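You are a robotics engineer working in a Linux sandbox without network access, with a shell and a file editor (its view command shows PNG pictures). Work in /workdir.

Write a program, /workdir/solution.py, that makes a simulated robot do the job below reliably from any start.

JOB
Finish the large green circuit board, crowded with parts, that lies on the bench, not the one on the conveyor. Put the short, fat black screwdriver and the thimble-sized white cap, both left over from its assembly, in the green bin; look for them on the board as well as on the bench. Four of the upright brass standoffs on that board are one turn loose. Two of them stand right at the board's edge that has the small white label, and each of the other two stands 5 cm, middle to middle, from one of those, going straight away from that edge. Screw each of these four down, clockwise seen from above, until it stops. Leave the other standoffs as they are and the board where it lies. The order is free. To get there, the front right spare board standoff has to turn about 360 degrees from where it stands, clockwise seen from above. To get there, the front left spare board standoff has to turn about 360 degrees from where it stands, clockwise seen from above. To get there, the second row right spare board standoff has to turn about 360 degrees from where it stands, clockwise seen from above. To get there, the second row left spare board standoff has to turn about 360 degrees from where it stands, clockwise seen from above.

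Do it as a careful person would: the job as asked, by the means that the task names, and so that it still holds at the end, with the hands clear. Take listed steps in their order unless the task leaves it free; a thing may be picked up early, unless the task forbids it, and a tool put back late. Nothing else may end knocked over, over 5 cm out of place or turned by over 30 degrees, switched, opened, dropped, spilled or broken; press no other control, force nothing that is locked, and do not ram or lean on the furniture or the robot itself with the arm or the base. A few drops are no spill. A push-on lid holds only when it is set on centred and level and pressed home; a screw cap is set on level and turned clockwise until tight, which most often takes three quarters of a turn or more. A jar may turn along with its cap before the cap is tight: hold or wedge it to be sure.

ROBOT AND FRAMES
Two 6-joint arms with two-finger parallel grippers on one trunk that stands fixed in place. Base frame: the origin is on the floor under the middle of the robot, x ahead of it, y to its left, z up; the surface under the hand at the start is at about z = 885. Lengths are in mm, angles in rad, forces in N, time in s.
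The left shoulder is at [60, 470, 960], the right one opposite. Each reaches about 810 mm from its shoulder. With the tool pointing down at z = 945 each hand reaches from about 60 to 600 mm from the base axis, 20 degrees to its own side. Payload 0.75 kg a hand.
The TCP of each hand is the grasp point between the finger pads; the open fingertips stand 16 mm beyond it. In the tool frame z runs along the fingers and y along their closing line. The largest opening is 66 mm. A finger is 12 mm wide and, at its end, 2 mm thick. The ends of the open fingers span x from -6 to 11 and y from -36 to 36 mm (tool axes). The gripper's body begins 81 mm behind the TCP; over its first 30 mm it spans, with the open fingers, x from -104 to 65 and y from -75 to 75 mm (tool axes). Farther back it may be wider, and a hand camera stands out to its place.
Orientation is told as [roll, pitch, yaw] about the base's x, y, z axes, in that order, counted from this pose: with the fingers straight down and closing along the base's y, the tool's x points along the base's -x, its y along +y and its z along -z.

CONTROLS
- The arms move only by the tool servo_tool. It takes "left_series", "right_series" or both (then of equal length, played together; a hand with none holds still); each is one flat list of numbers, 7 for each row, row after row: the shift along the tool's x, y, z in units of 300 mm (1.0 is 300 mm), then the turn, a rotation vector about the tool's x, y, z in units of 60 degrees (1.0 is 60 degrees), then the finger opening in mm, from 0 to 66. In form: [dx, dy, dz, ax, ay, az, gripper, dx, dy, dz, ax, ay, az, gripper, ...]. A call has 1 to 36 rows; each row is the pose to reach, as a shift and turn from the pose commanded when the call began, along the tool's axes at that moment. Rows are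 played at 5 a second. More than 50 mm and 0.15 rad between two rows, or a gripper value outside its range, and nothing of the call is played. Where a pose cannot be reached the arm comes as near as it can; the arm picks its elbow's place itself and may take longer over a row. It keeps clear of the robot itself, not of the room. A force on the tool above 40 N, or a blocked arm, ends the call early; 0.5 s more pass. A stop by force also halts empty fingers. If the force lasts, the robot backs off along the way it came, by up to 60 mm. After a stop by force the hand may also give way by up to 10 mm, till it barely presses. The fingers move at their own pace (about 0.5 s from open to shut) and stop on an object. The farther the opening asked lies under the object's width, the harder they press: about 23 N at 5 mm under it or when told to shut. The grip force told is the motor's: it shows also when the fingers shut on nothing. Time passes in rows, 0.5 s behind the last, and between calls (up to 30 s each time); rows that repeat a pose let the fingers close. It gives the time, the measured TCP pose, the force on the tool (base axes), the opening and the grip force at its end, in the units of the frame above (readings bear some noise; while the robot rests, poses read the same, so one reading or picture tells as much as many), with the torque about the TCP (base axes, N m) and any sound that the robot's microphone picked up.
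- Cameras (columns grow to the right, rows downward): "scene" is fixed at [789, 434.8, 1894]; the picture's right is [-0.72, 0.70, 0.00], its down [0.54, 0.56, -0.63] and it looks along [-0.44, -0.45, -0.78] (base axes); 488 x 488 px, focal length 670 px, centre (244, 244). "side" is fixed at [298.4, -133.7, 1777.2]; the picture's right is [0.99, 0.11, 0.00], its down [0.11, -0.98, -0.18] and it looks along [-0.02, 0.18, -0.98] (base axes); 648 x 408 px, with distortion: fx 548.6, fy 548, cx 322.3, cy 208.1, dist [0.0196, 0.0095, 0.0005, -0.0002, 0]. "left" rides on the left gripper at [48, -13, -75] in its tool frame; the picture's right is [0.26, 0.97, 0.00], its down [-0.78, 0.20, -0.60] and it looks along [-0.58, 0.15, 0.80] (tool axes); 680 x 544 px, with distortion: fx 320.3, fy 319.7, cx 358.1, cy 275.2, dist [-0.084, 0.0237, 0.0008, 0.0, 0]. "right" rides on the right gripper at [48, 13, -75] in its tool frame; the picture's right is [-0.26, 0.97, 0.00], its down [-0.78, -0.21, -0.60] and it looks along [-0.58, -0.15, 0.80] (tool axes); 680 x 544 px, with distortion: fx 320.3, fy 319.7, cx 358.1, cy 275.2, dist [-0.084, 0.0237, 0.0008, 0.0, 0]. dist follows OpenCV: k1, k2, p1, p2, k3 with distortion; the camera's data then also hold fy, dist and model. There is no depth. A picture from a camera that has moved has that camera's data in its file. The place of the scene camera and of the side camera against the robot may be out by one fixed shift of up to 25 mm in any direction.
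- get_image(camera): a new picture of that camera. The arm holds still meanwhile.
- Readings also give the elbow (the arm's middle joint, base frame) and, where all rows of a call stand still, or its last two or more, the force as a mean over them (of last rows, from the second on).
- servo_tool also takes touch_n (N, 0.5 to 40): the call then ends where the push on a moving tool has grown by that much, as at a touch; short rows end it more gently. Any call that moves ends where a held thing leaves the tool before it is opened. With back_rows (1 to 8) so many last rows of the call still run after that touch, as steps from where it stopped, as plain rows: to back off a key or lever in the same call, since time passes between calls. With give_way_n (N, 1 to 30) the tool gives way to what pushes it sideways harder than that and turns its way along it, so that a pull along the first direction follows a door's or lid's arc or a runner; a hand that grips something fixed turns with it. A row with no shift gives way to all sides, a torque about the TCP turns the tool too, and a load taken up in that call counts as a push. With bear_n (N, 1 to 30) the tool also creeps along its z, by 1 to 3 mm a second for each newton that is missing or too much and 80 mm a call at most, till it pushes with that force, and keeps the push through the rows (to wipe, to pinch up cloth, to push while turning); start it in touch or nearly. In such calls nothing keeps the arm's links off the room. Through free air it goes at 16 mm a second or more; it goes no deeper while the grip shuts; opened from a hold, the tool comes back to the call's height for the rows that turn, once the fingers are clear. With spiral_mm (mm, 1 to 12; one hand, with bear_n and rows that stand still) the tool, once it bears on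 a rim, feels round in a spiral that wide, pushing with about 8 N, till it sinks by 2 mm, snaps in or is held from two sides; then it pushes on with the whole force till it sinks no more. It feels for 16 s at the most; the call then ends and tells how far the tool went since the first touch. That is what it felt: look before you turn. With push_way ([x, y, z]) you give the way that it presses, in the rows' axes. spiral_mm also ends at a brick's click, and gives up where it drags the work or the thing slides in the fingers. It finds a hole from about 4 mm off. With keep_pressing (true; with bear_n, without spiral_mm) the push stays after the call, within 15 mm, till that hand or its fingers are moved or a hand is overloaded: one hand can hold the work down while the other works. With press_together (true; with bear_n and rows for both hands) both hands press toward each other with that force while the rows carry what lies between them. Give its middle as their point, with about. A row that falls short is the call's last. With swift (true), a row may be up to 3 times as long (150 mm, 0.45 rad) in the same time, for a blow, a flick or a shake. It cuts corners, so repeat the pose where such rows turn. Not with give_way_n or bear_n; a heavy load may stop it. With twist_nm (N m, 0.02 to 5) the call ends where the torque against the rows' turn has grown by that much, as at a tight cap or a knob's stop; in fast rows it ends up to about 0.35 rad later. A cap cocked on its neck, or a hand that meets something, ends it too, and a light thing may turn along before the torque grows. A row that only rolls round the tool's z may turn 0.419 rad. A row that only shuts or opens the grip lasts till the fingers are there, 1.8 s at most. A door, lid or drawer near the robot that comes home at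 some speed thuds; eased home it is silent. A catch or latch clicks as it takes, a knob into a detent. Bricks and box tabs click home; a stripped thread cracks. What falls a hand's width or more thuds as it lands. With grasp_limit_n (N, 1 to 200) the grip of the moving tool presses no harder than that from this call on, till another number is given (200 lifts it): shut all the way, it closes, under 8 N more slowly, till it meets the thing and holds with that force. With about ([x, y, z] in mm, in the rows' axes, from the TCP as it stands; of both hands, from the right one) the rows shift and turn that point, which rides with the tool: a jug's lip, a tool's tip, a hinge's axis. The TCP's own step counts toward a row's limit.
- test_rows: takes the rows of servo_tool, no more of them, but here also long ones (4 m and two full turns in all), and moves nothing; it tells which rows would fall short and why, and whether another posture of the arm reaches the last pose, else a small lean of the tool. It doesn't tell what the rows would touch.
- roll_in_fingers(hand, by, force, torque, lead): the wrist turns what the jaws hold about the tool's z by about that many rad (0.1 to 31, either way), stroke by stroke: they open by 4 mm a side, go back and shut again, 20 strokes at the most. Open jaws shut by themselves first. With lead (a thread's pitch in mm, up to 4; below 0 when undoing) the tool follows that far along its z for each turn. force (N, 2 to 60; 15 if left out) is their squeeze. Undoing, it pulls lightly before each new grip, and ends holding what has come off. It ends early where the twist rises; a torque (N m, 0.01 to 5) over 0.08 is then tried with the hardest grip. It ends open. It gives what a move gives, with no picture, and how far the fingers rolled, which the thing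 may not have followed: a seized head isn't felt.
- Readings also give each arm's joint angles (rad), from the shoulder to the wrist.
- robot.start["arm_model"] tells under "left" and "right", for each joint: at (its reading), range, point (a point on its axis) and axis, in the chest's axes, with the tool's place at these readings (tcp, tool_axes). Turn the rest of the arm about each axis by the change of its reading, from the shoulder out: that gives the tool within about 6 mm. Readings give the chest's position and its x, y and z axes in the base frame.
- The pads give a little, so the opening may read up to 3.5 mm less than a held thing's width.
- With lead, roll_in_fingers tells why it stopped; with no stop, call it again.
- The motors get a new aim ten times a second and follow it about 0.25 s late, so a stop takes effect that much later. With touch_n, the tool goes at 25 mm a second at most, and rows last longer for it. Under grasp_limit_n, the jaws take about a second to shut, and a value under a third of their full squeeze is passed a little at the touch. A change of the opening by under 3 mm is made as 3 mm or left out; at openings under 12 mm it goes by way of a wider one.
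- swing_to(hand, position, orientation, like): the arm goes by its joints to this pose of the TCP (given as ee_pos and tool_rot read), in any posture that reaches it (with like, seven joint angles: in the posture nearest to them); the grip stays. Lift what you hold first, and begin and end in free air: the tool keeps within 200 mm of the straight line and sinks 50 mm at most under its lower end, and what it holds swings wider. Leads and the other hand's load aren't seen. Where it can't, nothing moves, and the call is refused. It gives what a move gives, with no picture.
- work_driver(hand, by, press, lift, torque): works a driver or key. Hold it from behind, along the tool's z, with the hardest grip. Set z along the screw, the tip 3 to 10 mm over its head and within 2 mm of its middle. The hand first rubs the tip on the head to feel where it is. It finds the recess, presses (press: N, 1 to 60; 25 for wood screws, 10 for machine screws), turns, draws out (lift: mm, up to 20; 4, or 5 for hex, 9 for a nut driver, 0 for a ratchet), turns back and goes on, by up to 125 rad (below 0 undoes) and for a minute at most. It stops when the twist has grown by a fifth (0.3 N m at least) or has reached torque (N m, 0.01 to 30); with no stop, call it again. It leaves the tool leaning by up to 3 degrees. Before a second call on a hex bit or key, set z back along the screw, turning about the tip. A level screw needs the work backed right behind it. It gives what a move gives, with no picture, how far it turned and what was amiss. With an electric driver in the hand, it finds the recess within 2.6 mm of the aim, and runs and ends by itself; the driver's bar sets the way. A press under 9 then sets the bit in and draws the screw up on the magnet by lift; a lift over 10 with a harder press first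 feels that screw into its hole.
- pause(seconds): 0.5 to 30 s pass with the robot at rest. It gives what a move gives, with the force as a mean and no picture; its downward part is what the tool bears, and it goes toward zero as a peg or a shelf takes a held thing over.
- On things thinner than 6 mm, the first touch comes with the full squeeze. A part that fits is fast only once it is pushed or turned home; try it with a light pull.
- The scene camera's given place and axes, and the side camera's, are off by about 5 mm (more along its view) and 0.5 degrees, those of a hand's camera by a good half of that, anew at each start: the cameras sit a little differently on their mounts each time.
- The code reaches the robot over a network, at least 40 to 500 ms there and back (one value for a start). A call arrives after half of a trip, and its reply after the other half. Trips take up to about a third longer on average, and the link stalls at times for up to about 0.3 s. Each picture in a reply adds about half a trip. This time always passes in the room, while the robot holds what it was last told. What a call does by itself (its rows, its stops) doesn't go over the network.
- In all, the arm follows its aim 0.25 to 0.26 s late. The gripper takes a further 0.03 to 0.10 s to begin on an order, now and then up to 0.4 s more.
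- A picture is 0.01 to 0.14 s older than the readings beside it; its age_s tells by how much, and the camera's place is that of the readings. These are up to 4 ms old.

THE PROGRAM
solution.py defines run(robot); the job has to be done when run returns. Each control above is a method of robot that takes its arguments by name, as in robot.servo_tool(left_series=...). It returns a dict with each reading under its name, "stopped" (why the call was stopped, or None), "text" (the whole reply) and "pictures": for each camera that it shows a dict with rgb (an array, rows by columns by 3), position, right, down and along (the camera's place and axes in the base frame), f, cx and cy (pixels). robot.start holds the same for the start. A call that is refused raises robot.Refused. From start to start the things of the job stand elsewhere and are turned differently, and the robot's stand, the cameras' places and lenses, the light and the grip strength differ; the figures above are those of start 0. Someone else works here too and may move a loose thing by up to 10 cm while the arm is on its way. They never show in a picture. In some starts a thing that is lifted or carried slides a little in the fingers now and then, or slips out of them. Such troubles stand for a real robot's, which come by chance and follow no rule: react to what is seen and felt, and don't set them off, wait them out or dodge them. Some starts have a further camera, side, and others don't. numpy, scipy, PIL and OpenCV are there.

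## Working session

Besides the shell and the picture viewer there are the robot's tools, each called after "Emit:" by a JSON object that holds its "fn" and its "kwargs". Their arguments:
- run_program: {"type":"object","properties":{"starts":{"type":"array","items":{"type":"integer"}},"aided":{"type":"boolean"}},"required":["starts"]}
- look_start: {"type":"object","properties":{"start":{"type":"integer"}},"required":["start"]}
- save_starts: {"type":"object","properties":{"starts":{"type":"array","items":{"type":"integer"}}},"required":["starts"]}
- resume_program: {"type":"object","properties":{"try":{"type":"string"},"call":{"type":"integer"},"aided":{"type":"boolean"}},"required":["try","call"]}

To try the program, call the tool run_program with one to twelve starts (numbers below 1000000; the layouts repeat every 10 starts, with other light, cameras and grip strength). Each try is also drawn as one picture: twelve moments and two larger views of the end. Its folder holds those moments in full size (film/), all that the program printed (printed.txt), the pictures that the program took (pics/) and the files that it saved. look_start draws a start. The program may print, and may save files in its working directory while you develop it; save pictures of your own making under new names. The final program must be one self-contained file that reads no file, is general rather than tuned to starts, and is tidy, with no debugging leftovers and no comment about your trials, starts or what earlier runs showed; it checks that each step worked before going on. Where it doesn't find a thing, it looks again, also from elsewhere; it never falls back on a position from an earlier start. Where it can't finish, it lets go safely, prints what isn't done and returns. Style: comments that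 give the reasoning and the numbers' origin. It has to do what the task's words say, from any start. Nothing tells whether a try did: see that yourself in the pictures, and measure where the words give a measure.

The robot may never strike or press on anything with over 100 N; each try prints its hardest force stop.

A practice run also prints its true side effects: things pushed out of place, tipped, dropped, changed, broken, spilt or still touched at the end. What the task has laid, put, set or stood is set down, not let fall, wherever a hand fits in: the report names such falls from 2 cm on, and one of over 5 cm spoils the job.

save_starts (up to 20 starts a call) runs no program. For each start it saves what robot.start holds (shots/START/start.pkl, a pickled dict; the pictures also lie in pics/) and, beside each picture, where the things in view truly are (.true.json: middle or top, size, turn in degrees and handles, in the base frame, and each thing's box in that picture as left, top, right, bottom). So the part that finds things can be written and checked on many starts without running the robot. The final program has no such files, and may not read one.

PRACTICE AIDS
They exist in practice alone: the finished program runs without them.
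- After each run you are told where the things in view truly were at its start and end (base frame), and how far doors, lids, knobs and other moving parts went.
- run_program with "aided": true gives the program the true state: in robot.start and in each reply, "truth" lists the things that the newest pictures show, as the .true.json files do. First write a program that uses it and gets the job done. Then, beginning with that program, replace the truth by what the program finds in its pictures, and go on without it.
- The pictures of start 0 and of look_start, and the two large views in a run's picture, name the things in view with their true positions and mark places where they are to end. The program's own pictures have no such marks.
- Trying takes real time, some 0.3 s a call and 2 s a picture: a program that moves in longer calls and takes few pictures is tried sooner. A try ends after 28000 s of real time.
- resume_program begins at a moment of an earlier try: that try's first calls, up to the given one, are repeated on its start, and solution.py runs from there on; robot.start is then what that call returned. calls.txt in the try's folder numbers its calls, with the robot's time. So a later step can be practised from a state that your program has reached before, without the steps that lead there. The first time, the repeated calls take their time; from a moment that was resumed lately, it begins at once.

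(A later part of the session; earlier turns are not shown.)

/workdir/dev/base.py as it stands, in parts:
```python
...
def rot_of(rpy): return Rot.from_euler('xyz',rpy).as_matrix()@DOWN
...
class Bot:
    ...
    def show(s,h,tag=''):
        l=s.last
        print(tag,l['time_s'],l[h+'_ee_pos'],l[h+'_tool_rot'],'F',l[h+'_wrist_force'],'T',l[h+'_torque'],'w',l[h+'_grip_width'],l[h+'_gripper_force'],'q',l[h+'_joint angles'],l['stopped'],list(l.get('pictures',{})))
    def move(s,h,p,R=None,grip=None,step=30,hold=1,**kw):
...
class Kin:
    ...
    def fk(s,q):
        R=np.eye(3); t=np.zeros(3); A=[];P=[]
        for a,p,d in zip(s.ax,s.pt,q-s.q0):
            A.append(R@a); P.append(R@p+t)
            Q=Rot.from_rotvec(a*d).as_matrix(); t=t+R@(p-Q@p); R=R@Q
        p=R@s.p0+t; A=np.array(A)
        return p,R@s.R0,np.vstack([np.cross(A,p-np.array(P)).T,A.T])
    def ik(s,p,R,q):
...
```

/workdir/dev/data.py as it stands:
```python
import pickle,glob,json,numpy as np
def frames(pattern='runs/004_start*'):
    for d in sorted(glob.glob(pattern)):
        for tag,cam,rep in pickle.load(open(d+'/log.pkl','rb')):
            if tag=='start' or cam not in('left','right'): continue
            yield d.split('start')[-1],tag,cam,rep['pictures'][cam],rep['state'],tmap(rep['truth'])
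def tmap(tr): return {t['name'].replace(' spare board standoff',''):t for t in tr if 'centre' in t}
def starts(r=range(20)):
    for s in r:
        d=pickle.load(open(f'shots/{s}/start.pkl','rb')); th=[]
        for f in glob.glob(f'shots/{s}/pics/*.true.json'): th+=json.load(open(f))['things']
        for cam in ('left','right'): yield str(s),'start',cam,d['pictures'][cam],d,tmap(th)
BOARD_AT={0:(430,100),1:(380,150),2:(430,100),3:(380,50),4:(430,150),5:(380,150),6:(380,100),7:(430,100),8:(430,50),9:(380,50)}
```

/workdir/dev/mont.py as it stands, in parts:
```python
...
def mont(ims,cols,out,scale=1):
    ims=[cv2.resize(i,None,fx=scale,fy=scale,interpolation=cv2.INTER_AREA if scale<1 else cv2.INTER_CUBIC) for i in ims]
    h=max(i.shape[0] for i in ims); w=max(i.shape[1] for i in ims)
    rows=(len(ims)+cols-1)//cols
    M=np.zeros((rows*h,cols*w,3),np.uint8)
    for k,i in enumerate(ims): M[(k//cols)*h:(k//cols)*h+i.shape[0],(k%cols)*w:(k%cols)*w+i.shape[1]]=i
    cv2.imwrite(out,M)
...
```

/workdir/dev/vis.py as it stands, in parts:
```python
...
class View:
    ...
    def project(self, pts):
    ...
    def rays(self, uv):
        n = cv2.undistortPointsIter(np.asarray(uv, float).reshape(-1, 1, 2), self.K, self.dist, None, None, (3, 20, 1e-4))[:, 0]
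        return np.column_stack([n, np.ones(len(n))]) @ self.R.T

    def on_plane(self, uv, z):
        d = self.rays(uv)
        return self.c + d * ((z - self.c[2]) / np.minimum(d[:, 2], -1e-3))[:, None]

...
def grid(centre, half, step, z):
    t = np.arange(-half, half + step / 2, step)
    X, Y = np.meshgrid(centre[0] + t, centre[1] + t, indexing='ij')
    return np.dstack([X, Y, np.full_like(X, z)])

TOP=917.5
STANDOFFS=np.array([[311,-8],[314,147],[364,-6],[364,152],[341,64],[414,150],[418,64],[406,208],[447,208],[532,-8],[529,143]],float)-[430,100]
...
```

View /workdir/v/a.png

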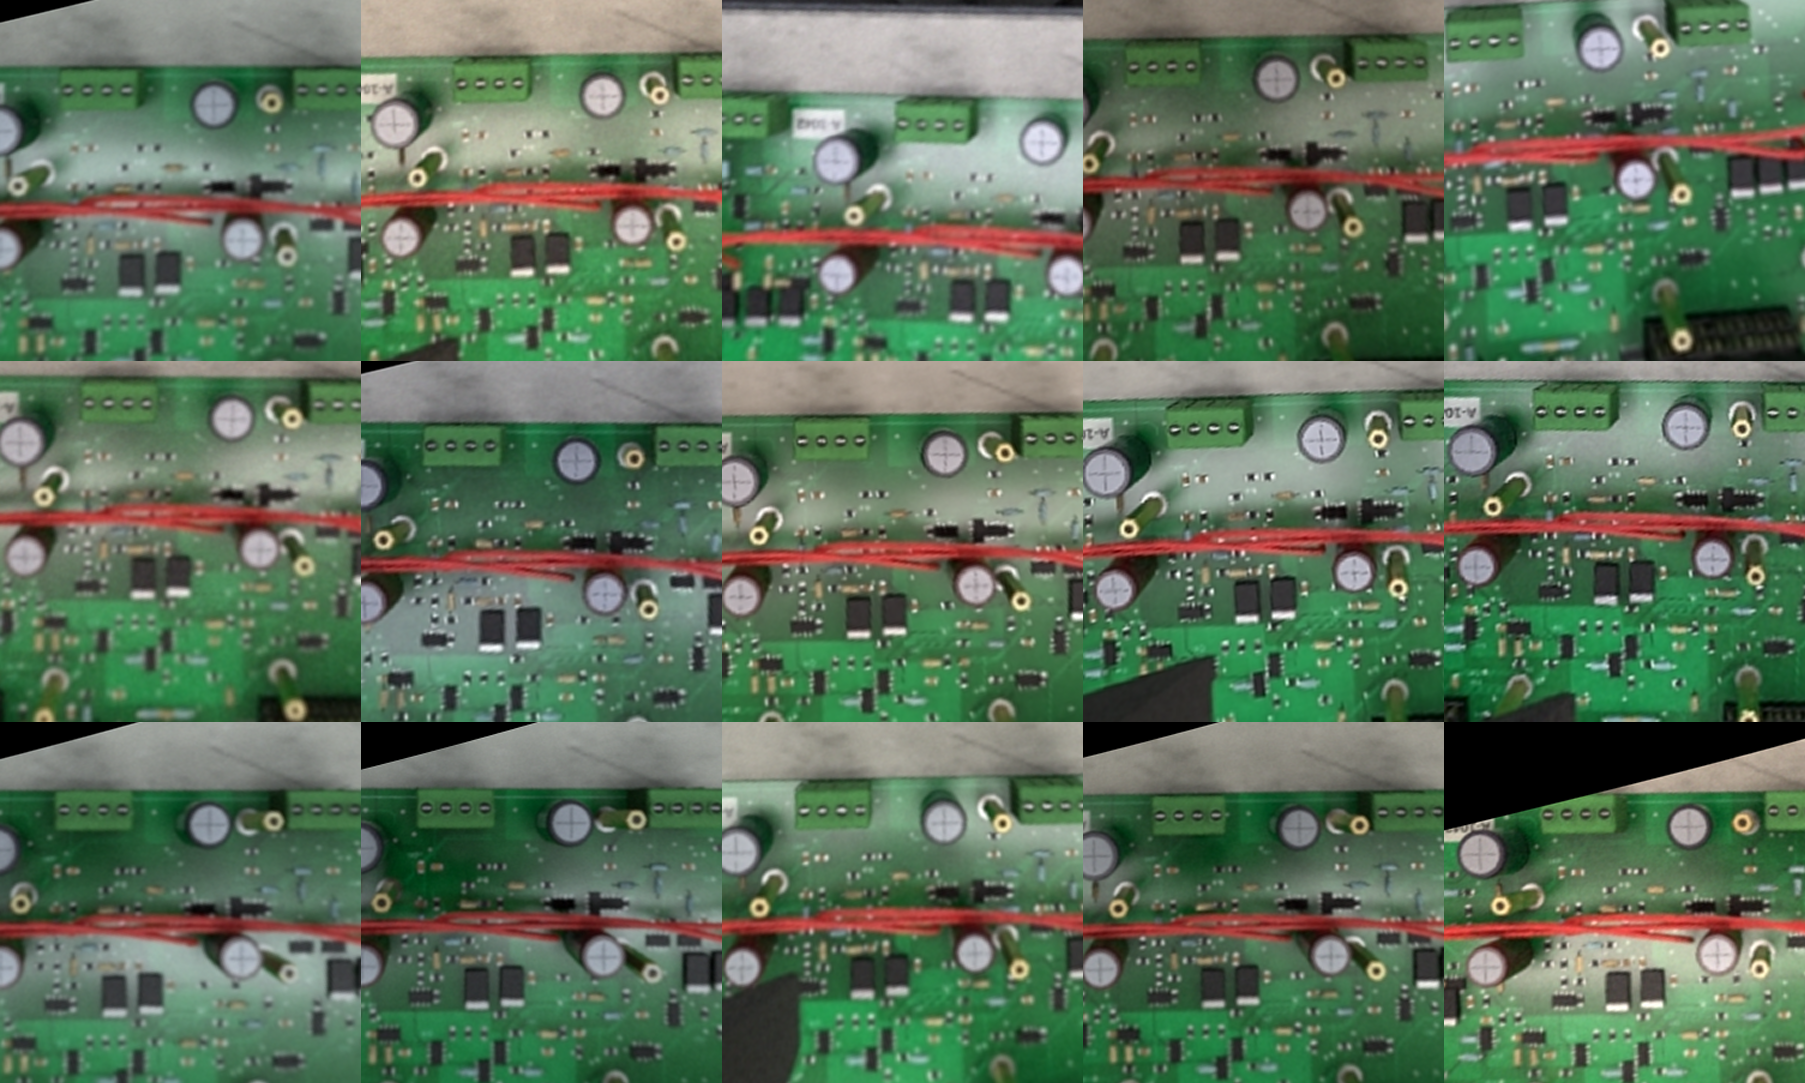

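```bash
cd /workdir; cat >> dev/vis.py <<'E'

def balanced(rgb):
    img=rgb.astype(np.float32)
    px=img[::4,::4].reshape(-1,3)
    hi,lo=px.max(1),px.min(1)
    pale=px[(lo>0.7*hi)&(lo>0.6*np.percentile(lo,97))]
    return img/np.median(pale,0)

def find_rings(view,img,centre,half,step=0.4,z=TOP):
    G=grid(centre,half,step,z)
    uv=view.project(G).astype(np.float32)
    im=cv2.remap(img,uv[...,0],uv[...,1],cv2.INTER_CUBIC)
    lum=cv2.GaussianBlur(np.ascontiguousarray(im[...,0]*0.6+im[...,1]*0.4),(0,0),0.35/step)
    yel=im[...,0]-im[...,2]
    n=len(lum); sh=lambda a,dx,dy:cv2.warpAffine(a,np.float32([[1,0,dx],[0,1,dy]]),(n,n))
    lo=np.full_like(lum,9); mean=np.zeros_like(lum); y=np.zeros_like(lum)
    for a in np.arange(12)*np.pi/6:
        d=2.3/step*np.array([np.cos(a),np.sin(a)])
        s=sh(lum,*d); lo=np.minimum(lo,s); mean+=s/12; y+=sh(yel,*d)/12
    score=(lo-lum)/(mean+0.1)
    peak=(score==cv2.dilate(score,np.ones((9,9))))&(score>0.02)&(mean>0.4)&(y>0.06*mean)
    out=[]
    lin=mean-lum
    for i,j in zip(*np.nonzero(peak)):
        if min(i,j)<4 or max(i,j)>n-5: continue
        w=lin[i-3:i+4,j-3:j+4]; w=np.maximum(w-0.6*w.max(),0)
        di=w.sum(1)@np.arange(-3,4)/w.sum(); dj=w.sum(0)@np.arange(-3,4)/w.sum()
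        out.append([*(G[i,j]+[di*step,dj*step,0]),score[i,j],mean[i,j],y[i,j]/mean[i,j]])
    return np.array(out).reshape(-1,6)

def refit(view,pts,uv,tilt=0.06,shift=8.):
    R0,c0=view.R,view.c
    def res(x):
        view.R=Rotation.from_rotvec(x[:3]).as_matrix()@R0; view.c=c0+x[3:]
        return np.r_[((view.project(pts)-uv)/0.4).ravel(),x[:3]/tilt,x[3:]/shift]
    r=least_squares(res,np.zeros(6),x_scale=[.01]*3+[1]*3); res(r.x); return r
E
cat > dev/t4.py <<'E'
import sys,time; sys.path.insert(0,'dev')
from data import *; from vis import *; from mont import mont
import itertools
np.set_printoptions(precision=2,suppress=True,linewidth=170)
OUT=[]; good=[]; bad=[]
for s,tag,cam,pic,st,tr in list(starts())+list(frames()):
    v=View(pic); b=np.array(BOARD_AT[int(s)%10]); img=balanced(v.rgb)
    r=find_rings(v,img,b,190)
    M=STANDOFFS+b; best=(0,None)
    if len(r)<3: OUT.append((s,tag,cam,None)); continue
    P=r[:,0]+1j*r[:,1]; Z=M[:,0]+1j*M[:,1]
    near=[(i,k) for i in range(len(P)) for k in range(11) if abs(P[i]-Z[k])<50]
    H=[]
    for (i,k),(j,l) in itertools.combinations(near,2):
        if i==j or k==l: continue
        a=(P[j]-P[i])/(Z[l]-Z[k])
        if abs(a-1)>0.17: continue
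        D=np.abs((P[i]+a*(Z-Z[k]))[:,None]-P); H.append((np.sum(np.maximum(0,1-(D.min(1)/8)**2)*(0.3+r[D.argmin(1),3])),D))
    H.sort(key=lambda h:-h[0]); uv=v.project(r[:,:3]); M3=np.c_[M,np.r_[[918.]*4,[917.5]*7]]
    for _,D in H[:4]:
        w=View(pic); k=np.nonzero(D.min(1)<5)[0]; i=D.argmin(1)[k]
        for tol in (4,2,1.5):
            w=View(pic); f=refit(w,M3[k],uv[i]); D=np.linalg.norm(w.on_plane(uv,TOP)[None,:,:2]-M[:,None],axis=2); k=np.nonzero(D.min(1)<tol)[0]; i=D.argmin(1)[k]
            if len(k)<2: break
        if len(k)>best[0]: best=(len(k),w,k,i,f.cost)
    if best[0]>=4:
        _,w,k,i,cost=best; good+=list(r[i,3:]); bad+=list(np.delete(r,i,0)[:,3:])
        OUT.append((s,tag,cam,dict(k=k,uv=uv[i],R=w.R,c=w.c,R0=v.R,c0=v.c,st={a:c for a,c in st.items() if a!='pictures'},K=v.K,dist=v.dist,n=len(r),cost=cost)))
    else: OUT.append((s,tag,cam,None))
pickle.dump(OUT,open('dev/fits.pkl','wb'))
good,bad=np.array(good),np.array(bad); print(len(good),len(bad)); print(np.percentile(good,[1,5,25,50,95],axis=0).T); print(np.percentile(bad,[5,25,50,75,95,99],axis=0).T)
from collections import defaultdict
D=defaultdict(list)
for s,tag,cam,f in OUT: D[cam,tag].append(len(f['k']) if f else 0)
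for k,v in D.items(): print(k,v)
E
time python3 dev/t4.py
```

```text
598 5325
[[0.03 0.06 0.28 0.47 0.61]
 [0.51 0.71 0.93 1.04 1.26]
 [0.07 0.09 0.15 0.19 0.36]]
[[0.02 0.03 0.05 0.08 0.18 0.3 ]
 [0.42 0.5  0.6  0.71 0.91 1.03]
 [0.07 0.15 0.31 0.58 0.72 0.81]]
('left', 'start') [9, 7, 8, 7, 10, 10, 10, 8, 10, 9, 9, 10, 10, 10, 10, 6, 5, 9, 6, 8]
('right', 'start') [5, 6, 4, 4, 4, 5, 4, 0, 0, 6, 0, 4, 5, 4, 4, 0, 4, 0, 0, 4]
('left', 'survey') [8, 9, 8, 8, 8, 9, 8, 7]
('left', 'board') [6, 10, 7, 9, 7, 9, 9, 8]
('left', 'sd_hi') [4, 4, 4, 4, 4, 4, 0, 0]
('left', 'sd_lo') [0, 0, 0, 0, 0, 0, 0, 0]
('left', 's2l') [5, 6, 5, 6, 6, 7, 5, 5]
('left', 'sfl') [5, 5, 6, 6, 7, 5, 5, 5]
('left', 'sfr') [0, 0, 0, 4, 4, 4, 0, 4]
('left', 'park') [6, 6, 4, 0, 0, 8, 4, 0]
('right', 'survey') [0, 0, 0, 0, 5, 0, 4, 5]
('right', 'board') [0, 5, 5, 5, 4, 4, 0, 6]
('right', 's2r') [0, 4, 5, 4, 5, 4, 4, 4]
('right', 'sfr') [0, 0, 4, 0, 0, 0, 0, 0]
('right', 'cap_hi') [0, 0, 0, 0, 0, 0, 0, 0]
('right', 'cap_lo') [0, 0, 0, 0, 0, 0, 0, 0]
('right', 'bin_hi') [0, 0, 0, 0, 0, 0, 0, 0]
('right', 'bin_lo') [0, 0, 0, 0, 0, 0, 0, 0]
real	0m29.726s
user	0m34.846s
sys	0m3.733s
```

```bash
cd /workdir; cat > dev/t5.py <<'E'
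import sys,time; sys.path.insert(0,'dev')
from data import *; from vis import *; from base import rot_of,Kin
np.set_printoptions(precision=2,suppress=True,linewidth=170)
F=[f for f in pickle.load(open('dev/fits.pkl','rb')) if f[3] and len(f[3]['k'])>=5]
def mk(f):
    v=View.__new__(View); v.K=f['K']; v.dist=f['dist']; v.R=f['R0']; v.c=f['c0']; return v
M=np.c_[STANDOFFS,np.r_[[918.]*4,[917.5]*7]]; M0=M.copy()
for it in range(8):
    A=np.zeros((11,3,3)); B=np.zeros((11,3)); res=[]
    for s,tag,cam,f in F:
        v=mk(f); b=np.r_[BOARD_AT[int(s)%10],0]; refit(v,M[f['k']]+b,f['uv']); f['R'],f['c']=v.R,v.c
        e=np.linalg.norm(v.project(M[f['k']]+b)-f['uv'],axis=1); res+=list(e); f['e']=e
        for k,d,ee in zip(f['k'],v.rays(f['uv']),e):
            d=d/np.linalg.norm(d); P=(np.eye(3)-np.outer(d,d))/(1+(ee/0.5)**2); A[k]+=P; B[k]+=P@(v.c-b)
    M=np.array([np.linalg.solve(A[k]+.3*np.eye(3),B[k]+.3*M0[k]) for k in range(11)])
print(M,np.percentile(res,[50,90,99]))
for s,tag,cam,f in sorted(F,key=lambda f:(int(f[0]),f[2])):
    if tag=='start' and s not in('1','2','3','14','5','7','8','16') or len(f['k'])<5: continue
    st=f['st']; p=np.array(st[cam+'_ee_pos']); E=f['R']@f['R0'].T
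    print(s,cam,tag.ljust(7),len(f['k']),'%.2f'%f['e'].max(),'rot',np.degrees(Rotation.from_matrix(E).as_rotvec()),'tcp',f['c']+E@(p-f['c0'])-p,p)
E
python3 dev/t5.py
```

```text
[[-119.02 -107.75  918.06]
 [-116.05   47.03  918.05]
 [ -65.97 -106.27  918.01]
 [ -66.07   51.98  918.17]
 [ -89.05  -36.09  917.4 ]
 [ -15.63   49.9   917.48]
 [ -12.02  -36.14  917.3 ]
 [ -24.04  108.02  917.49]
 [  16.93  107.93  917.5 ]
 [ 101.94 -107.79  917.46]
 [  98.87   43.22  917.44]] [0.07 0.32 1.31]
1 left start   7 0.09 rot [ 0.6   0.98 -0.07] tcp [ 3.38  4.56 -4.25] [ 292.4  201.2 1116.8]
1 left survey  8 0.15 rot [ 0.71  0.91 -0.02] tcp [ 3.7   4.82 -4.33] [ 309.9  134.4 1092.2]
1 left board   6 0.12 rot [0.68 0.76 0.02] tcp [ 2.99  5.46 -4.55] [ 306.   141.1 1027.9]
1 left s2l     5 0.48 rot [-0.41  0.83 -0.07] tcp [ 2.43  4.33 -4.05] [318.8 201.1 951.9]
1 left sfl     5 0.08 rot [0.76 0.87 0.08] tcp [ 2.82  5.7  -4.32] [263.2 196.4 960.9]
1 left park    6 0.11 rot [ 0.49  0.95 -0.08] tcp [ 2.25  4.2  -4.2 ] [ 251.8  295.4 1107.9]
1 right start   6 0.12 rot [ 1.32 -0.64  1.41] tcp [-1.62  2.17 -0.36] [ 286.8  -46.6 1114.6]
2 left start   8 0.14 rot [ 1.42  0.19 -0.85] tcp [-0.17 -0.83  5.55] [ 269.4  107.1 1115.4]
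2 left survey  8 0.11 rot [ 1.34  0.26 -0.87] tcp [-0.52 -0.95  5.95] [ 312.   128.2 1079.2]
2 left board   9 0.15 rot [ 1.31  0.32 -0.88] tcp [-0.62 -0.42  5.63] [ 350.9  101.8 1054.6]
2 left s2l     6 1.09 rot [ 0.06  0.14 -1.34] tcp [-2.45  2.95  6.57] [367.8 149.8 946.4]
2 left sfl     6 0.14 rot [ 1.42  0.44 -1.04] tcp [-0.28 -0.44  5.76] [314.2 148.8 962.1]
2 right board   5 0.05 rot [-1.2 -1.   2.4] tcp [ 2.98 -2.36 -0.03] [ 347.8  -18.8 1042.4]
3 left start   7 0.11 rot [-0.03 -0.48 -0.93] tcp [-0.2  -2.87  6.18] [ 275.9   91.  1115.3]
3 left survey  8 0.09 rot [ 0.1  -0.51 -0.94] tcp [-0.49 -3.04  5.91] [ 311.2  128.  1082.5]
3 left board   7 0.09 rot [ 0.11 -0.52 -0.98] tcp [-0.63 -3.27  6.23] [ 302.2   52.2 1051.2]
3 left s2l     6 0.22 rot [-0.04 -0.47 -1.2 ] tcp [-3.07 -1.31  5.91] [317.2  98.8 950.5]
3 left sfl     7 0.18 rot [-0.02 -0.53 -1.19] tcp [-0.73 -3.03  6.14] [262.4  99.7 961.7]
3 right survey  5 0.07 rot [0.32 1.89 0.85] tcp [ 0.98 -4.12  2.84] [ 310.3 -129.6 1093.7]
3 right s2r     5 0.15 rot [0.25 1.93 0.27] tcp [ 2.95 -3.38  2.22] [313.7 -51.6 970.7]
5 left start   10 0.11 rot [-5.25  0.91  0.88] tcp [-10.83  -6.36   1.77] [ 275.4  223.7 1150.1]
5 left survey  9 0.07 rot [-5.37  1.4   1.4 ] tcp [-11.22  -6.01   2.34] [ 310.3  132.7 1091.9]
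5 left board   9 0.16 rot [-5.26  1.34  2.19] tcp [-11.48  -7.14   2.48] [ 304.1  141.9 1031.1]
5 left s2l     7 0.69 rot [-5.27  0.24  3.36] tcp [-8.56 -6.85  1.36] [317.4 201.7 953.1]
5 left sfl     5 0.12 rot [-5.2   1.18  3.22] tcp [-11.71  -8.     1.96] [264.  197.4 960.9]
5 left park    8 0.12 rot [-5.41  0.35  1.34] tcp [-9.71 -7.23  1.77] [ 253.7  298.2 1108.7]
5 right start   5 0.71 rot [-1.27 -1.89  3.82] tcp [ 5.54 -0.07 -3.77] [ 280.4  -75.4 1114.9]
7 left start   8 1.56 rot [-0.28  0.15 -2.91] tcp [7.35 2.33 2.24] [ 267.6  112.8 1115.3]
7 left survey  8 0.18 rot [ 0.75 -2.05 -2.03] tcp [-0.18 -2.65 -3.96] [ 308.4  130.4 1090.4]
7 left board   9 0.24 rot [ 0.79 -2.18 -2.09] tcp [-0.56 -2.52 -4.24] [ 353.2   98.5 1042.6]
7 left s2l     5 0.32 rot [ 0.66 -2.13 -2.77] tcp [ 2.05 -2.46 -3.88] [368.6 150.8 947.3]
7 left sfl     5 0.07 rot [ 0.69 -2.19 -2.84] tcp [ 0.32 -2.39 -4.36] [313.  148.7 960.6]
8 left start   10 0.11 rot [ 4.15 -1.67 -2.8 ] tcp [11.03 11.34 -0.66] [ 284.4   57.1 1114.7]
8 left survey  7 0.98 rot [ 1.65  0.17 -4.29] tcp [15.27 21.32  4.06] [ 312.   128.1 1082.3]
8 left board   8 0.08 rot [ 4.5  -1.47 -3.47] tcp [10.35 11.51 -1.42] [ 352.5   50.8 1051.7]
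8 left s2l     5 1.70 rot [ 1.05  0.02 -5.76] tcp [13.79 11.1   0.45] [367.1  99.4 948.7]
8 left sfl     5 0.07 rot [ 4.53 -1.54 -5.41] tcp [11.9  12.3  -0.55] [313.9  98.2 961.6]
8 right survey  5 0.10 rot [-0.66  2.65 -1.09] tcp [ 3.74 -6.27 -4.44] [ 311.6 -131.1 1096. ]
8 right board   6 0.07 rot [-0.83  2.56 -1.12] tcp [ 4.27 -6.6  -4.39] [ 349.7  -61.1 1039.7]
14 left start   10 0.10 rot [ 0.31 -0.14 -4.78] tcp [ 1.93 -2.57  2.23] [ 302.6  184.9 1138.6]
14 left survey  9 0.17 rot [ 0.21 -0.26 -4.85] tcp [ 1.59 -2.3   2.41] [ 306.9  132.4 1091.1]
14 left board   10 0.26 rot [ 0.36 -0.29 -4.92] tcp [ 1.84 -2.33  2.13] [ 355.3  144.5 1045.4]
14 left s2l     6 0.54 rot [ 0.14 -0.15 -5.06] tcp [ 0.04 -3.69  1.75] [367.8 200.8 948.8]
14 left sfl     5 0.13 rot [ 0.31 -0.05 -5.05] tcp [ 2.14 -2.55  2.36] [313.3 198.  961. ]
14 left park    6 0.07 rot [ 0.25 -0.06 -4.97] tcp [ 2.82 -1.3   2.66] [ 256.   296.5 1107.5]
14 right board   5 0.07 rot [-3.19  0.32 -7.29] tcp [  3.08  -6.17 -12.7 ] [ 335.3  -18.9 1059.4]
16 left start   5 1.36 rot [ 1.36  4.12 -1.34] tcp [14.84  9.32 16.44] [ 269.4  108.5 1114.9]
16 left survey  8 0.09 rot [ 1.98  0.46 -0.3 ] tcp [-0.66  3.37  9.62] [ 311.   128.6 1087.2]
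16 left board   7 0.11 rot [ 1.93  0.23 -0.38] tcp [-0.98  3.97  9.54] [ 304.    98.7 1051. ]
16 left s2l     5 0.59 rot [-0.25 -0.57 -0.9 ] tcp [-1.64  8.33 10.25] [317.5 150.3 950.3]
16 left sfl     6 0.08 rot [ 2.1   0.34 -0.7 ] tcp [-0.91  3.59  9.74] [263.8 147.9 962.2]
16 right board   5 0.10 rot [-2.24 -2.58  0.05] tcp [ 1.37  2.14 -3.96] [ 302.    -7.9 1039.8]
16 right s2r     5 0.22 rot [-2.09 -2.55  0.9 ] tcp [ 1.23  1.19 -4.3 ] [313.7  -5.6 952. ]
```

```bash
cd /workdir; cat > dev/t6.py <<'E'
import sys,time; sys.path.insert(0,'dev')
from data import *; from vis import *; from base import rot_of,Kin
import os
np.set_printoptions(precision=1,suppress=True,linewidth=190)
M=np.array([[-119,-107.75,918.05],[-116,47,918.05],[-66,-106.25,918.05],[-66,52,918.05],[-89,-36.1,917.45],[-15.6,49.9,917.45],[-12,-36.1,917.45],[-24,108,917.45],[17,108,917.45],[102,-107.8,917.45],[98.9,43.2,917.45]])
if not os.path.exists('dev/rings.pkl'):
    R=[]
    for s,tag,cam,pic,st,tr in list(starts([1,2,3,14,5,7,8,16]))+list(frames()):
        v=View(pic); r=find_rings(v,balanced(v.rgb),BOARD_AT[int(s)%10],190); r=r[(r[:,3]>0.1)&(r[:,4]>0.6)&(r[:,5]<0.5)]
        uv=v.project(r[:,:3]); v.rgb=None
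        R.append((s,tag,cam,v,uv,{a:c for a,c in st.items() if a!='pictures'}))
    pickle.dump(R,open('dev/rings.pkl','wb'))
R=pickle.load(open('dev/rings.pkl','rb'))
FF={(s,tag,cam):f for s,tag,cam,f in pickle.load(open('dev/fits.pkl','rb')) if f}
SIG=np.r_[[.01,.02,.02,.06,.04,.04],[3]*3,[3]*3,[.005]*3]
for s in ['1','2','3','14','5','7','8','16']:
  start=pickle.load(open(f'shots/{s}/start.pkl','rb')); W=M+np.r_[BOARD_AT[int(s)%10],0]
  for cam in ('left','right'):
    kin=Kin(start,cam); V=[]
    for s_,tag,c_,v,uv,st in R:
        if s_!=s or c_!=cam or len(uv)==0: continue
        p=np.array(st[cam+'_ee_pos']); Rr=rot_of(st[cam+'_tool_rot'])
        if tag=='start': mR=Rr.T@v.R; mc=Rr.T@(v.c-p)
        Rt=v.R@mR.T; pt=v.c-Rt@mc
        q=kin.ik(pt,Rt,np.array(st[cam+'_joint angles'])[kin.idx]); V.append([tag,v,uv,q,None])
    def setv(x,v,q):
        p,Rt,_=kin.fk(q+x[:6]); v.c=p+x[6:9]+Rt@(mc+x[9:12]); v.R=Rt@Rotation.from_rotvec(x[12:15]).as_matrix()@mR
    def res(x):
        o=[]
        for tag,v,uv,q,m in V:
            if m is not None: setv(x,v,q); o.append(((v.project(W[m[0]])-m[1])/0.3).ravel())
        return np.concatenate(o+[x/SIG])
    for e in V:
        f=FF.get((s,e[0],cam))
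        if f and e[0] in('board','survey') and f['cost']<3: e[4]=(f['k'],f['uv'])
    if all(e[4] is None for e in V): print(s,cam,'none'); continue
    x=np.zeros(15)
    for tol in (6,5,4,0):
        x=least_squares(res,x,x_scale=SIG,loss='soft_l1',f_scale=2).x
        if not tol: break
        for e in V:
            setv(x,e[1],e[3]); D=np.linalg.norm(e[1].on_plane(e[2],TOP)[None,:,:2]-W[:,None,:2],axis=2); k=np.nonzero(D.min(1)<tol)[0]
            e[4]=(k,e[2][D.argmin(1)[k]]) if len(k) else None
    print(s,cam,'off',np.degrees(x[:6]),'base',x[6:9],'mount',x[9:12],np.degrees(x[12:]))
    o=''
    for tag,v,uv,q,m in V:
        if m is not None: setv(x,v,q); o+=' %s(%d) %.1f'%(tag,len(m[0]),np.median(np.linalg.norm(v.on_plane(m[1],TOP)-W[m[0]],axis=1)))
        if tag=='sd_lo': o+=' [z %.0f]'%(kin.fk(q+x[:6])[0]+x[6:9])[2]
    print('      ',o)
E
time python3 dev/t6.py
```

```text
1 left off [-0.1 -0.1  0.4  0.3  0.9 -0.2] base [4.6 0.1 1.6] mount [-1.4  1.5  4.7] [ 0.2 -0.2 -0. ]
        start(6) 0.3 survey(7) 0.2 board(5) 0.1 sd_hi(4) 0.1 sd_lo(2) 0.6 [z 952] s2l(4) 0.3 sfl(5) 0.2 sfr(2) 0.5 park(6) 0.5
1 right none
2 left off [ 0.1  0.2 -0.1 -0.4  1.  -0.9] base [ 2.7 -0.2  2.6] mount [ 2.2 -3.1 -4.1] [-0.2  0.   0. ]
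        start(7) 0.4 survey(8) 0.5 board(8) 0.4 sd_hi(4) 0.2 sd_lo(2) 0.1 [z 956] s2l(5) 0.5 sfl(6) 0.2 sfr(2) 0.4 park(2) 0.4
2 right off [ 0.5  0.2 -0.7 -1.7  0.8 -2.4] base [-0.3  0.8 -1.7] mount [-3.  -1.7 -0.1] [-0.  -0.1 -0. ]
        start(4) 0.6 survey(3) 0.6 board(5) 0.6 s2r(4) 0.5 sfr(3) 0.7 cap_hi(1) 0.1 bin_hi(1) 0.6 bin_lo(2) 1.0
3 left off [ 0.2 -0.2  0.2 -0.6 -0.  -0.8] base [ 0.3 -1.   0.4] mount [ 1.5 -2.9 -4.6] [ 0.2 -0.3  0. ]
        start(6) 0.4 survey(8) 0.2 board(6) 0.3 sd_hi(3) 0.1 sd_lo(3) 0.2 [z 949] s2l(6) 0.5 sfl(6) 0.5 sfr(2) 0.7 park(3) 0.7
3 right off [-0.6  0.  -0.1  2.1  0.9 -1.1] base [ 3.9 -2.1  0.3] mount [-1.4 -1.8 -1.5] [ 0.1 -0.2 -0. ]
        start(4) 0.4 survey(5) 0.2 board(3) 0.6 s2r(5) 0.6 sfr(3) 0.6 cap_hi(2) 0.2 bin_hi(1) 0.7 bin_lo(1) 0.8
14 left off [ 0.2  0.2 -0.3 -0.4  0.2 -4.7] base [-1.7 -0.2  1.7] mount [-2.8 -1.2  0.3] [0.  0.  0.1]
        start(10) 0.2 survey(9) 0.4 board(10) 0.3 sd_hi(4) 0.1 sd_lo(2) 0.6 [z 957] s2l(6) 0.4 sfl(5) 0.6 sfr(3) 0.7 park(6) 0.4
14 right none
5 left none
5 right none
7 left none
7 right none
8 left none
8 right off [-0.5 -0.1  0.4  1.9  2.   1. ] base [ 8.5 -2.7  2.2] mount [-2.1  1.3  6.3] [-0.1 -0.2  0. ]
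        start(3) 0.7 survey(4) 0.4 board(6) 0.5 s2r(3) 0.6 sfr(2) 0.2 cap_hi(1) 0.2
16 left off [ 0.3 -0.1 -0.  -0.8  1.7 -0.1] base [ 5.6 -0.   0.3] mount [ 4.5 -1.5 -8.2] [-0.2 -0.1  0. ]
        start(5) 0.5 survey(8) 0.1 board(6) 0.4 sd_hi(3) 0.1 sd_lo(3) 0.1 [z 952] s2l(5) 0.5 sfl(5) 0.1 sfr(2) 0.4 park(4) 0.6
16 right none
real	0m21.054s
user	0m25.530s
sys	0m3.327s
```

```bash
cd /workdir; cat > dev/t7.py <<'E'
import sys,time; sys.path.insert(0,'dev')
from data import *; from vis import *; from base import rot_of,Kin; from mont import mont
ims=[]
for s,tag,cam,pic,st,tr in list(frames('runs/004_start[1258]*')):
    if (cam,tag) in(('left','park'),('right','cap_hi')):
        v=View(pic); p=np.array(st[cam+'_ee_pos']); R=rot_of(st[cam+'_tool_rot'])
        im=np.ascontiguousarray(((v.rgb[155:325,200:520,::-1]/255.)**0.6*255).astype(np.uint8)); im=cv2.resize(im,None,fx=2,fy=2,interpolation=cv2.INTER_CUBIC)
        for y in(-33,33):
            for x in (-6,0,6):
                u=(v.project(p+R@[x,y,16])-[200,155]+.5)*2; cv2.circle(im,tuple(u.astype(int)),2,(0,0,255),-1)
        cv2.putText(im,s+' '+str(st[cam+'_grip_width']),(5,20),0,.6,(255,0,0),2); ims.append(im)
mont(ims[:9],3,'v/a.png',1)
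E
python3 dev/t7.py
```

```text
(no output)
```

View /workdir/v/a.png

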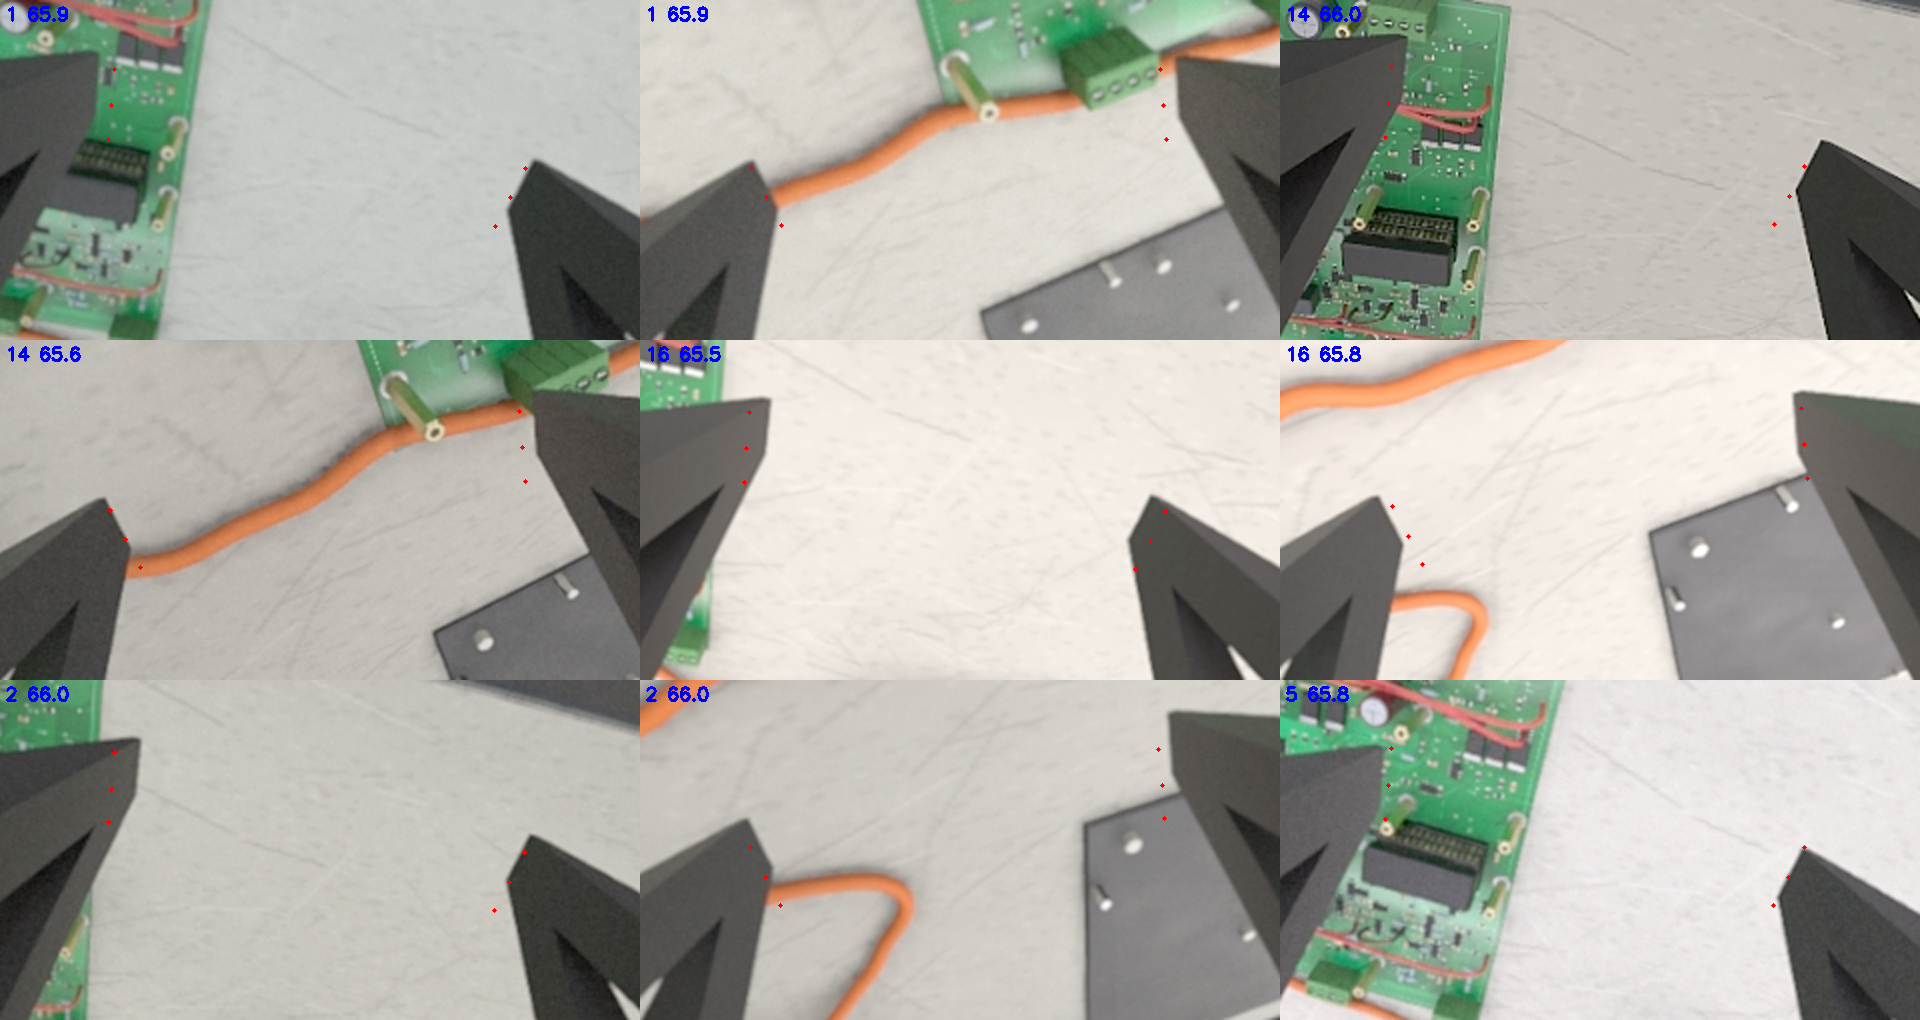

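```bash
cd /workdir; cat > dev/t8.py <<'E'
import sys,time; sys.path.insert(0,'dev')
from data import *; from vis import *; from base import rot_of,Kin; from mont import mont
from scipy.ndimage import map_coordinates
from collections import defaultdict
np.set_printoptions(precision=2,suppress=True,linewidth=190)
G=defaultdict(list); TV={}
for s,tag,cam,pic,st,tr in list(starts([1,2,3,14,5,7,8,16]))+list(frames()):
    v=View(pic); p=np.array(st[cam+'_ee_pos']); R=rot_of(st[cam+'_tool_rot'])
    if tag=='start': v.R=R.T@v.R; v.c=R.T@(v.c-p); TV[s,cam]=v; continue
    w=st[cam+'_grip_width']; G[s,cam,round(w/10)].append((v.rgb.astype(np.float32).mean(2),w))
I={k:(cv2.GaussianBlur(np.max([a for a,_ in g],0),(0,0),.7),np.mean([w for _,w in g]),len(g)) for k,g in G.items() if len(g)>=2}
print({k:(round(v[1],2),v[2]) for k,v in I.items() if k[0]=='1'})
def edges(m,w):
    xa,xb,y0,z,sl,ox,oy,th=m; P=[];Q=[]
    for sg in(-1,1):
        A=np.array([xa,sg*(w/2+y0),z]);B=np.array([xb,sg*(w/2+y0),z]);A2=A+[0,sg*th,0]
        for a,d,ts,side in((A,B-A,np.linspace(.15,.85,8),1),(B,np.array([-sl,0,-1]),np.linspace(2,20,10),1),(A2,np.array([ox,sg*oy,-1]),np.linspace(2,18,10),-1)):
            for t in ts: P.append(a+t*d); Q.append(a+t*d+d*0.01*side*sg)
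    return np.array(P),np.array(Q)
def proj(v,t,m,w):
    P,Q=edges(m,w); u=v.project(P-t); d=v.project(Q-t)-u; d/=np.linalg.norm(d,axis=1)[:,None]; return u,np.c_[-d[:,1],d[:,0]]
samp=lambda im,u:map_coordinates(im,[u[...,1],u[...,0]],order=1)
m=np.array([8.5,-1,0,16,.25,.15,.4,1.5]); keys=list(TV); T={}
for k in keys:
    im,w,_=I[k+(7,)]; v=TV[k]; P,_=edges(m,w); u,n=proj(v,np.zeros(3),m,w)
    ts=np.stack(np.meshgrid(*[np.arange(-9,9.1,.75)]*3),-1).reshape(-1,3); U=v.project(P[None]-ts[:,None])
    sc=(samp(im,U+3*n)-samp(im,U-3*n)).mean(1); T[k]=ts[sc.argmax()]
for rng in (8,5,3,2):
    O=[]
    for k,(im,w,_) in I.items():
        u,n=proj(TV[k[:2]],T[k[:2]],m,w); d=np.arange(-rng,rng+.01,.1); U=u[:,None]+d[None,:,None]*n[:,None]
        g=samp(im,U+n[:,None])-samp(im,U-n[:,None]); j=g.argmax(1); O.append((k,w,U[np.arange(len(j)),j],np.clip(g.max(1)/40,0,1)))
    def res(x):
        o=[]
        for k,w,e,wt in O:
            i=keys.index(k[:2]); u,n=proj(TV[k[:2]],x[8+3*i:11+3*i],x[:8],w); o.append(((u-e)*n).sum(1)*wt/.4)
        return np.concatenate(o+[x[8:]/3])
    r=least_squares(res,np.r_[m,np.concatenate([T[k] for k in keys])],loss='soft_l1'); m=r.x[:8]
    T={k:r.x[8+3*i:11+3*i] for i,k in enumerate(keys)}; print(m,np.percentile(np.abs(r.fun)*.4,[50,90]))
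for k in keys: print(k,T[k],TV[k].c)
ims=[]
for k in [('1','left',7),('1','left',2),('16','right',7),('16','right',2)]:
    im,w,_=I[k]; u,n=proj(TV[k[:2]],T[k[:2]],m,w); im=cv2.cvtColor(cv2.resize(im[155:325,200:520].astype(np.uint8),None,fx=2,fy=2),8)
    for p in u: cv2.circle(im,tuple(((p-[200,155]+.5)*2).astype(int)),1,(0,0,255),-1)
    ims.append(im)
mont(ims,2,'v/a.png')
E
time python3 dev/t8.py
```

```text
{('1', 'left', 7): (np.float64(65.9), 5), ('1', 'left', 2): (np.float64(20.2), 3), ('1', 'right', 7): (np.float64(65.9), 5), ('1', 'right', 2): (np.float64(20.2), 2)}
[ 8.81 -1.16  0.09 16.1   0.15  0.2   0.43  1.81] [0.35 2.25]
[ 8.86 -1.19  0.15 16.23  0.16  0.2   0.44  1.49] [0.35 1.51]
[ 8.84 -1.19  0.16 16.25  0.16  0.2   0.43  1.5 ] [0.32 1.24]
[ 8.86 -1.17  0.15 16.2   0.15  0.2   0.43  1.52] [0.3  1.14]
('1', 'left') [-1.1   1.67  3.62] [ 48.14 -13.28 -73.85]
('1', 'right') [ 0.7  -1.79  1.81] [ 48.17  12.9  -74.72]
('2', 'left') [ 2.47 -2.6  -6.48] [ 48.24 -13.23 -73.88]
('2', 'right') [-2.09 -1.57 -0.49] [ 47.97  12.85 -74.69]
('3', 'left') [ 2.12 -3.4  -6.01] [ 47.72 -12.86 -73.75]
('3', 'right') [-1.09 -1.94 -2.66] [ 48.27  12.93 -74.78]
('14', 'left') [-1.25 -1.55 -2.29] [ 47.39 -12.53 -73.79]
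('14', 'right') [-1.31 -1.32  3.5 ] [ 48.52  13.05 -74.49]
('5', 'left') [2.42 0.82 1.13] [ 47.57 -12.71 -73.87]
('5', 'right') [ 1.81 -1.56  1.95] [ 48.49  13.4  -74.63]
('7', 'left') [0.45 1.66 3.14] [ 48.54 -12.03 -73.67]
('7', 'right') [-2.09 -0.53 -2.3 ] [ 48.5   12.45 -74.79]
('8', 'left') [-1.99  4.78 -0.03] [ 48.29 -13.41 -73.83]
('8', 'right') [-1.38  1.29  5.4 ] [ 47.92  12.83 -74.38]
('16', 'left') [ 5.05 -0.44 -9.52] [ 47.51 -13.17 -72.85]
('16', 'right') [-0.02  1.    0.82] [ 48.15  12.85 -74.8 ]
real	0m26.488s
user	0m29.588s
sys	0m0.252s
```

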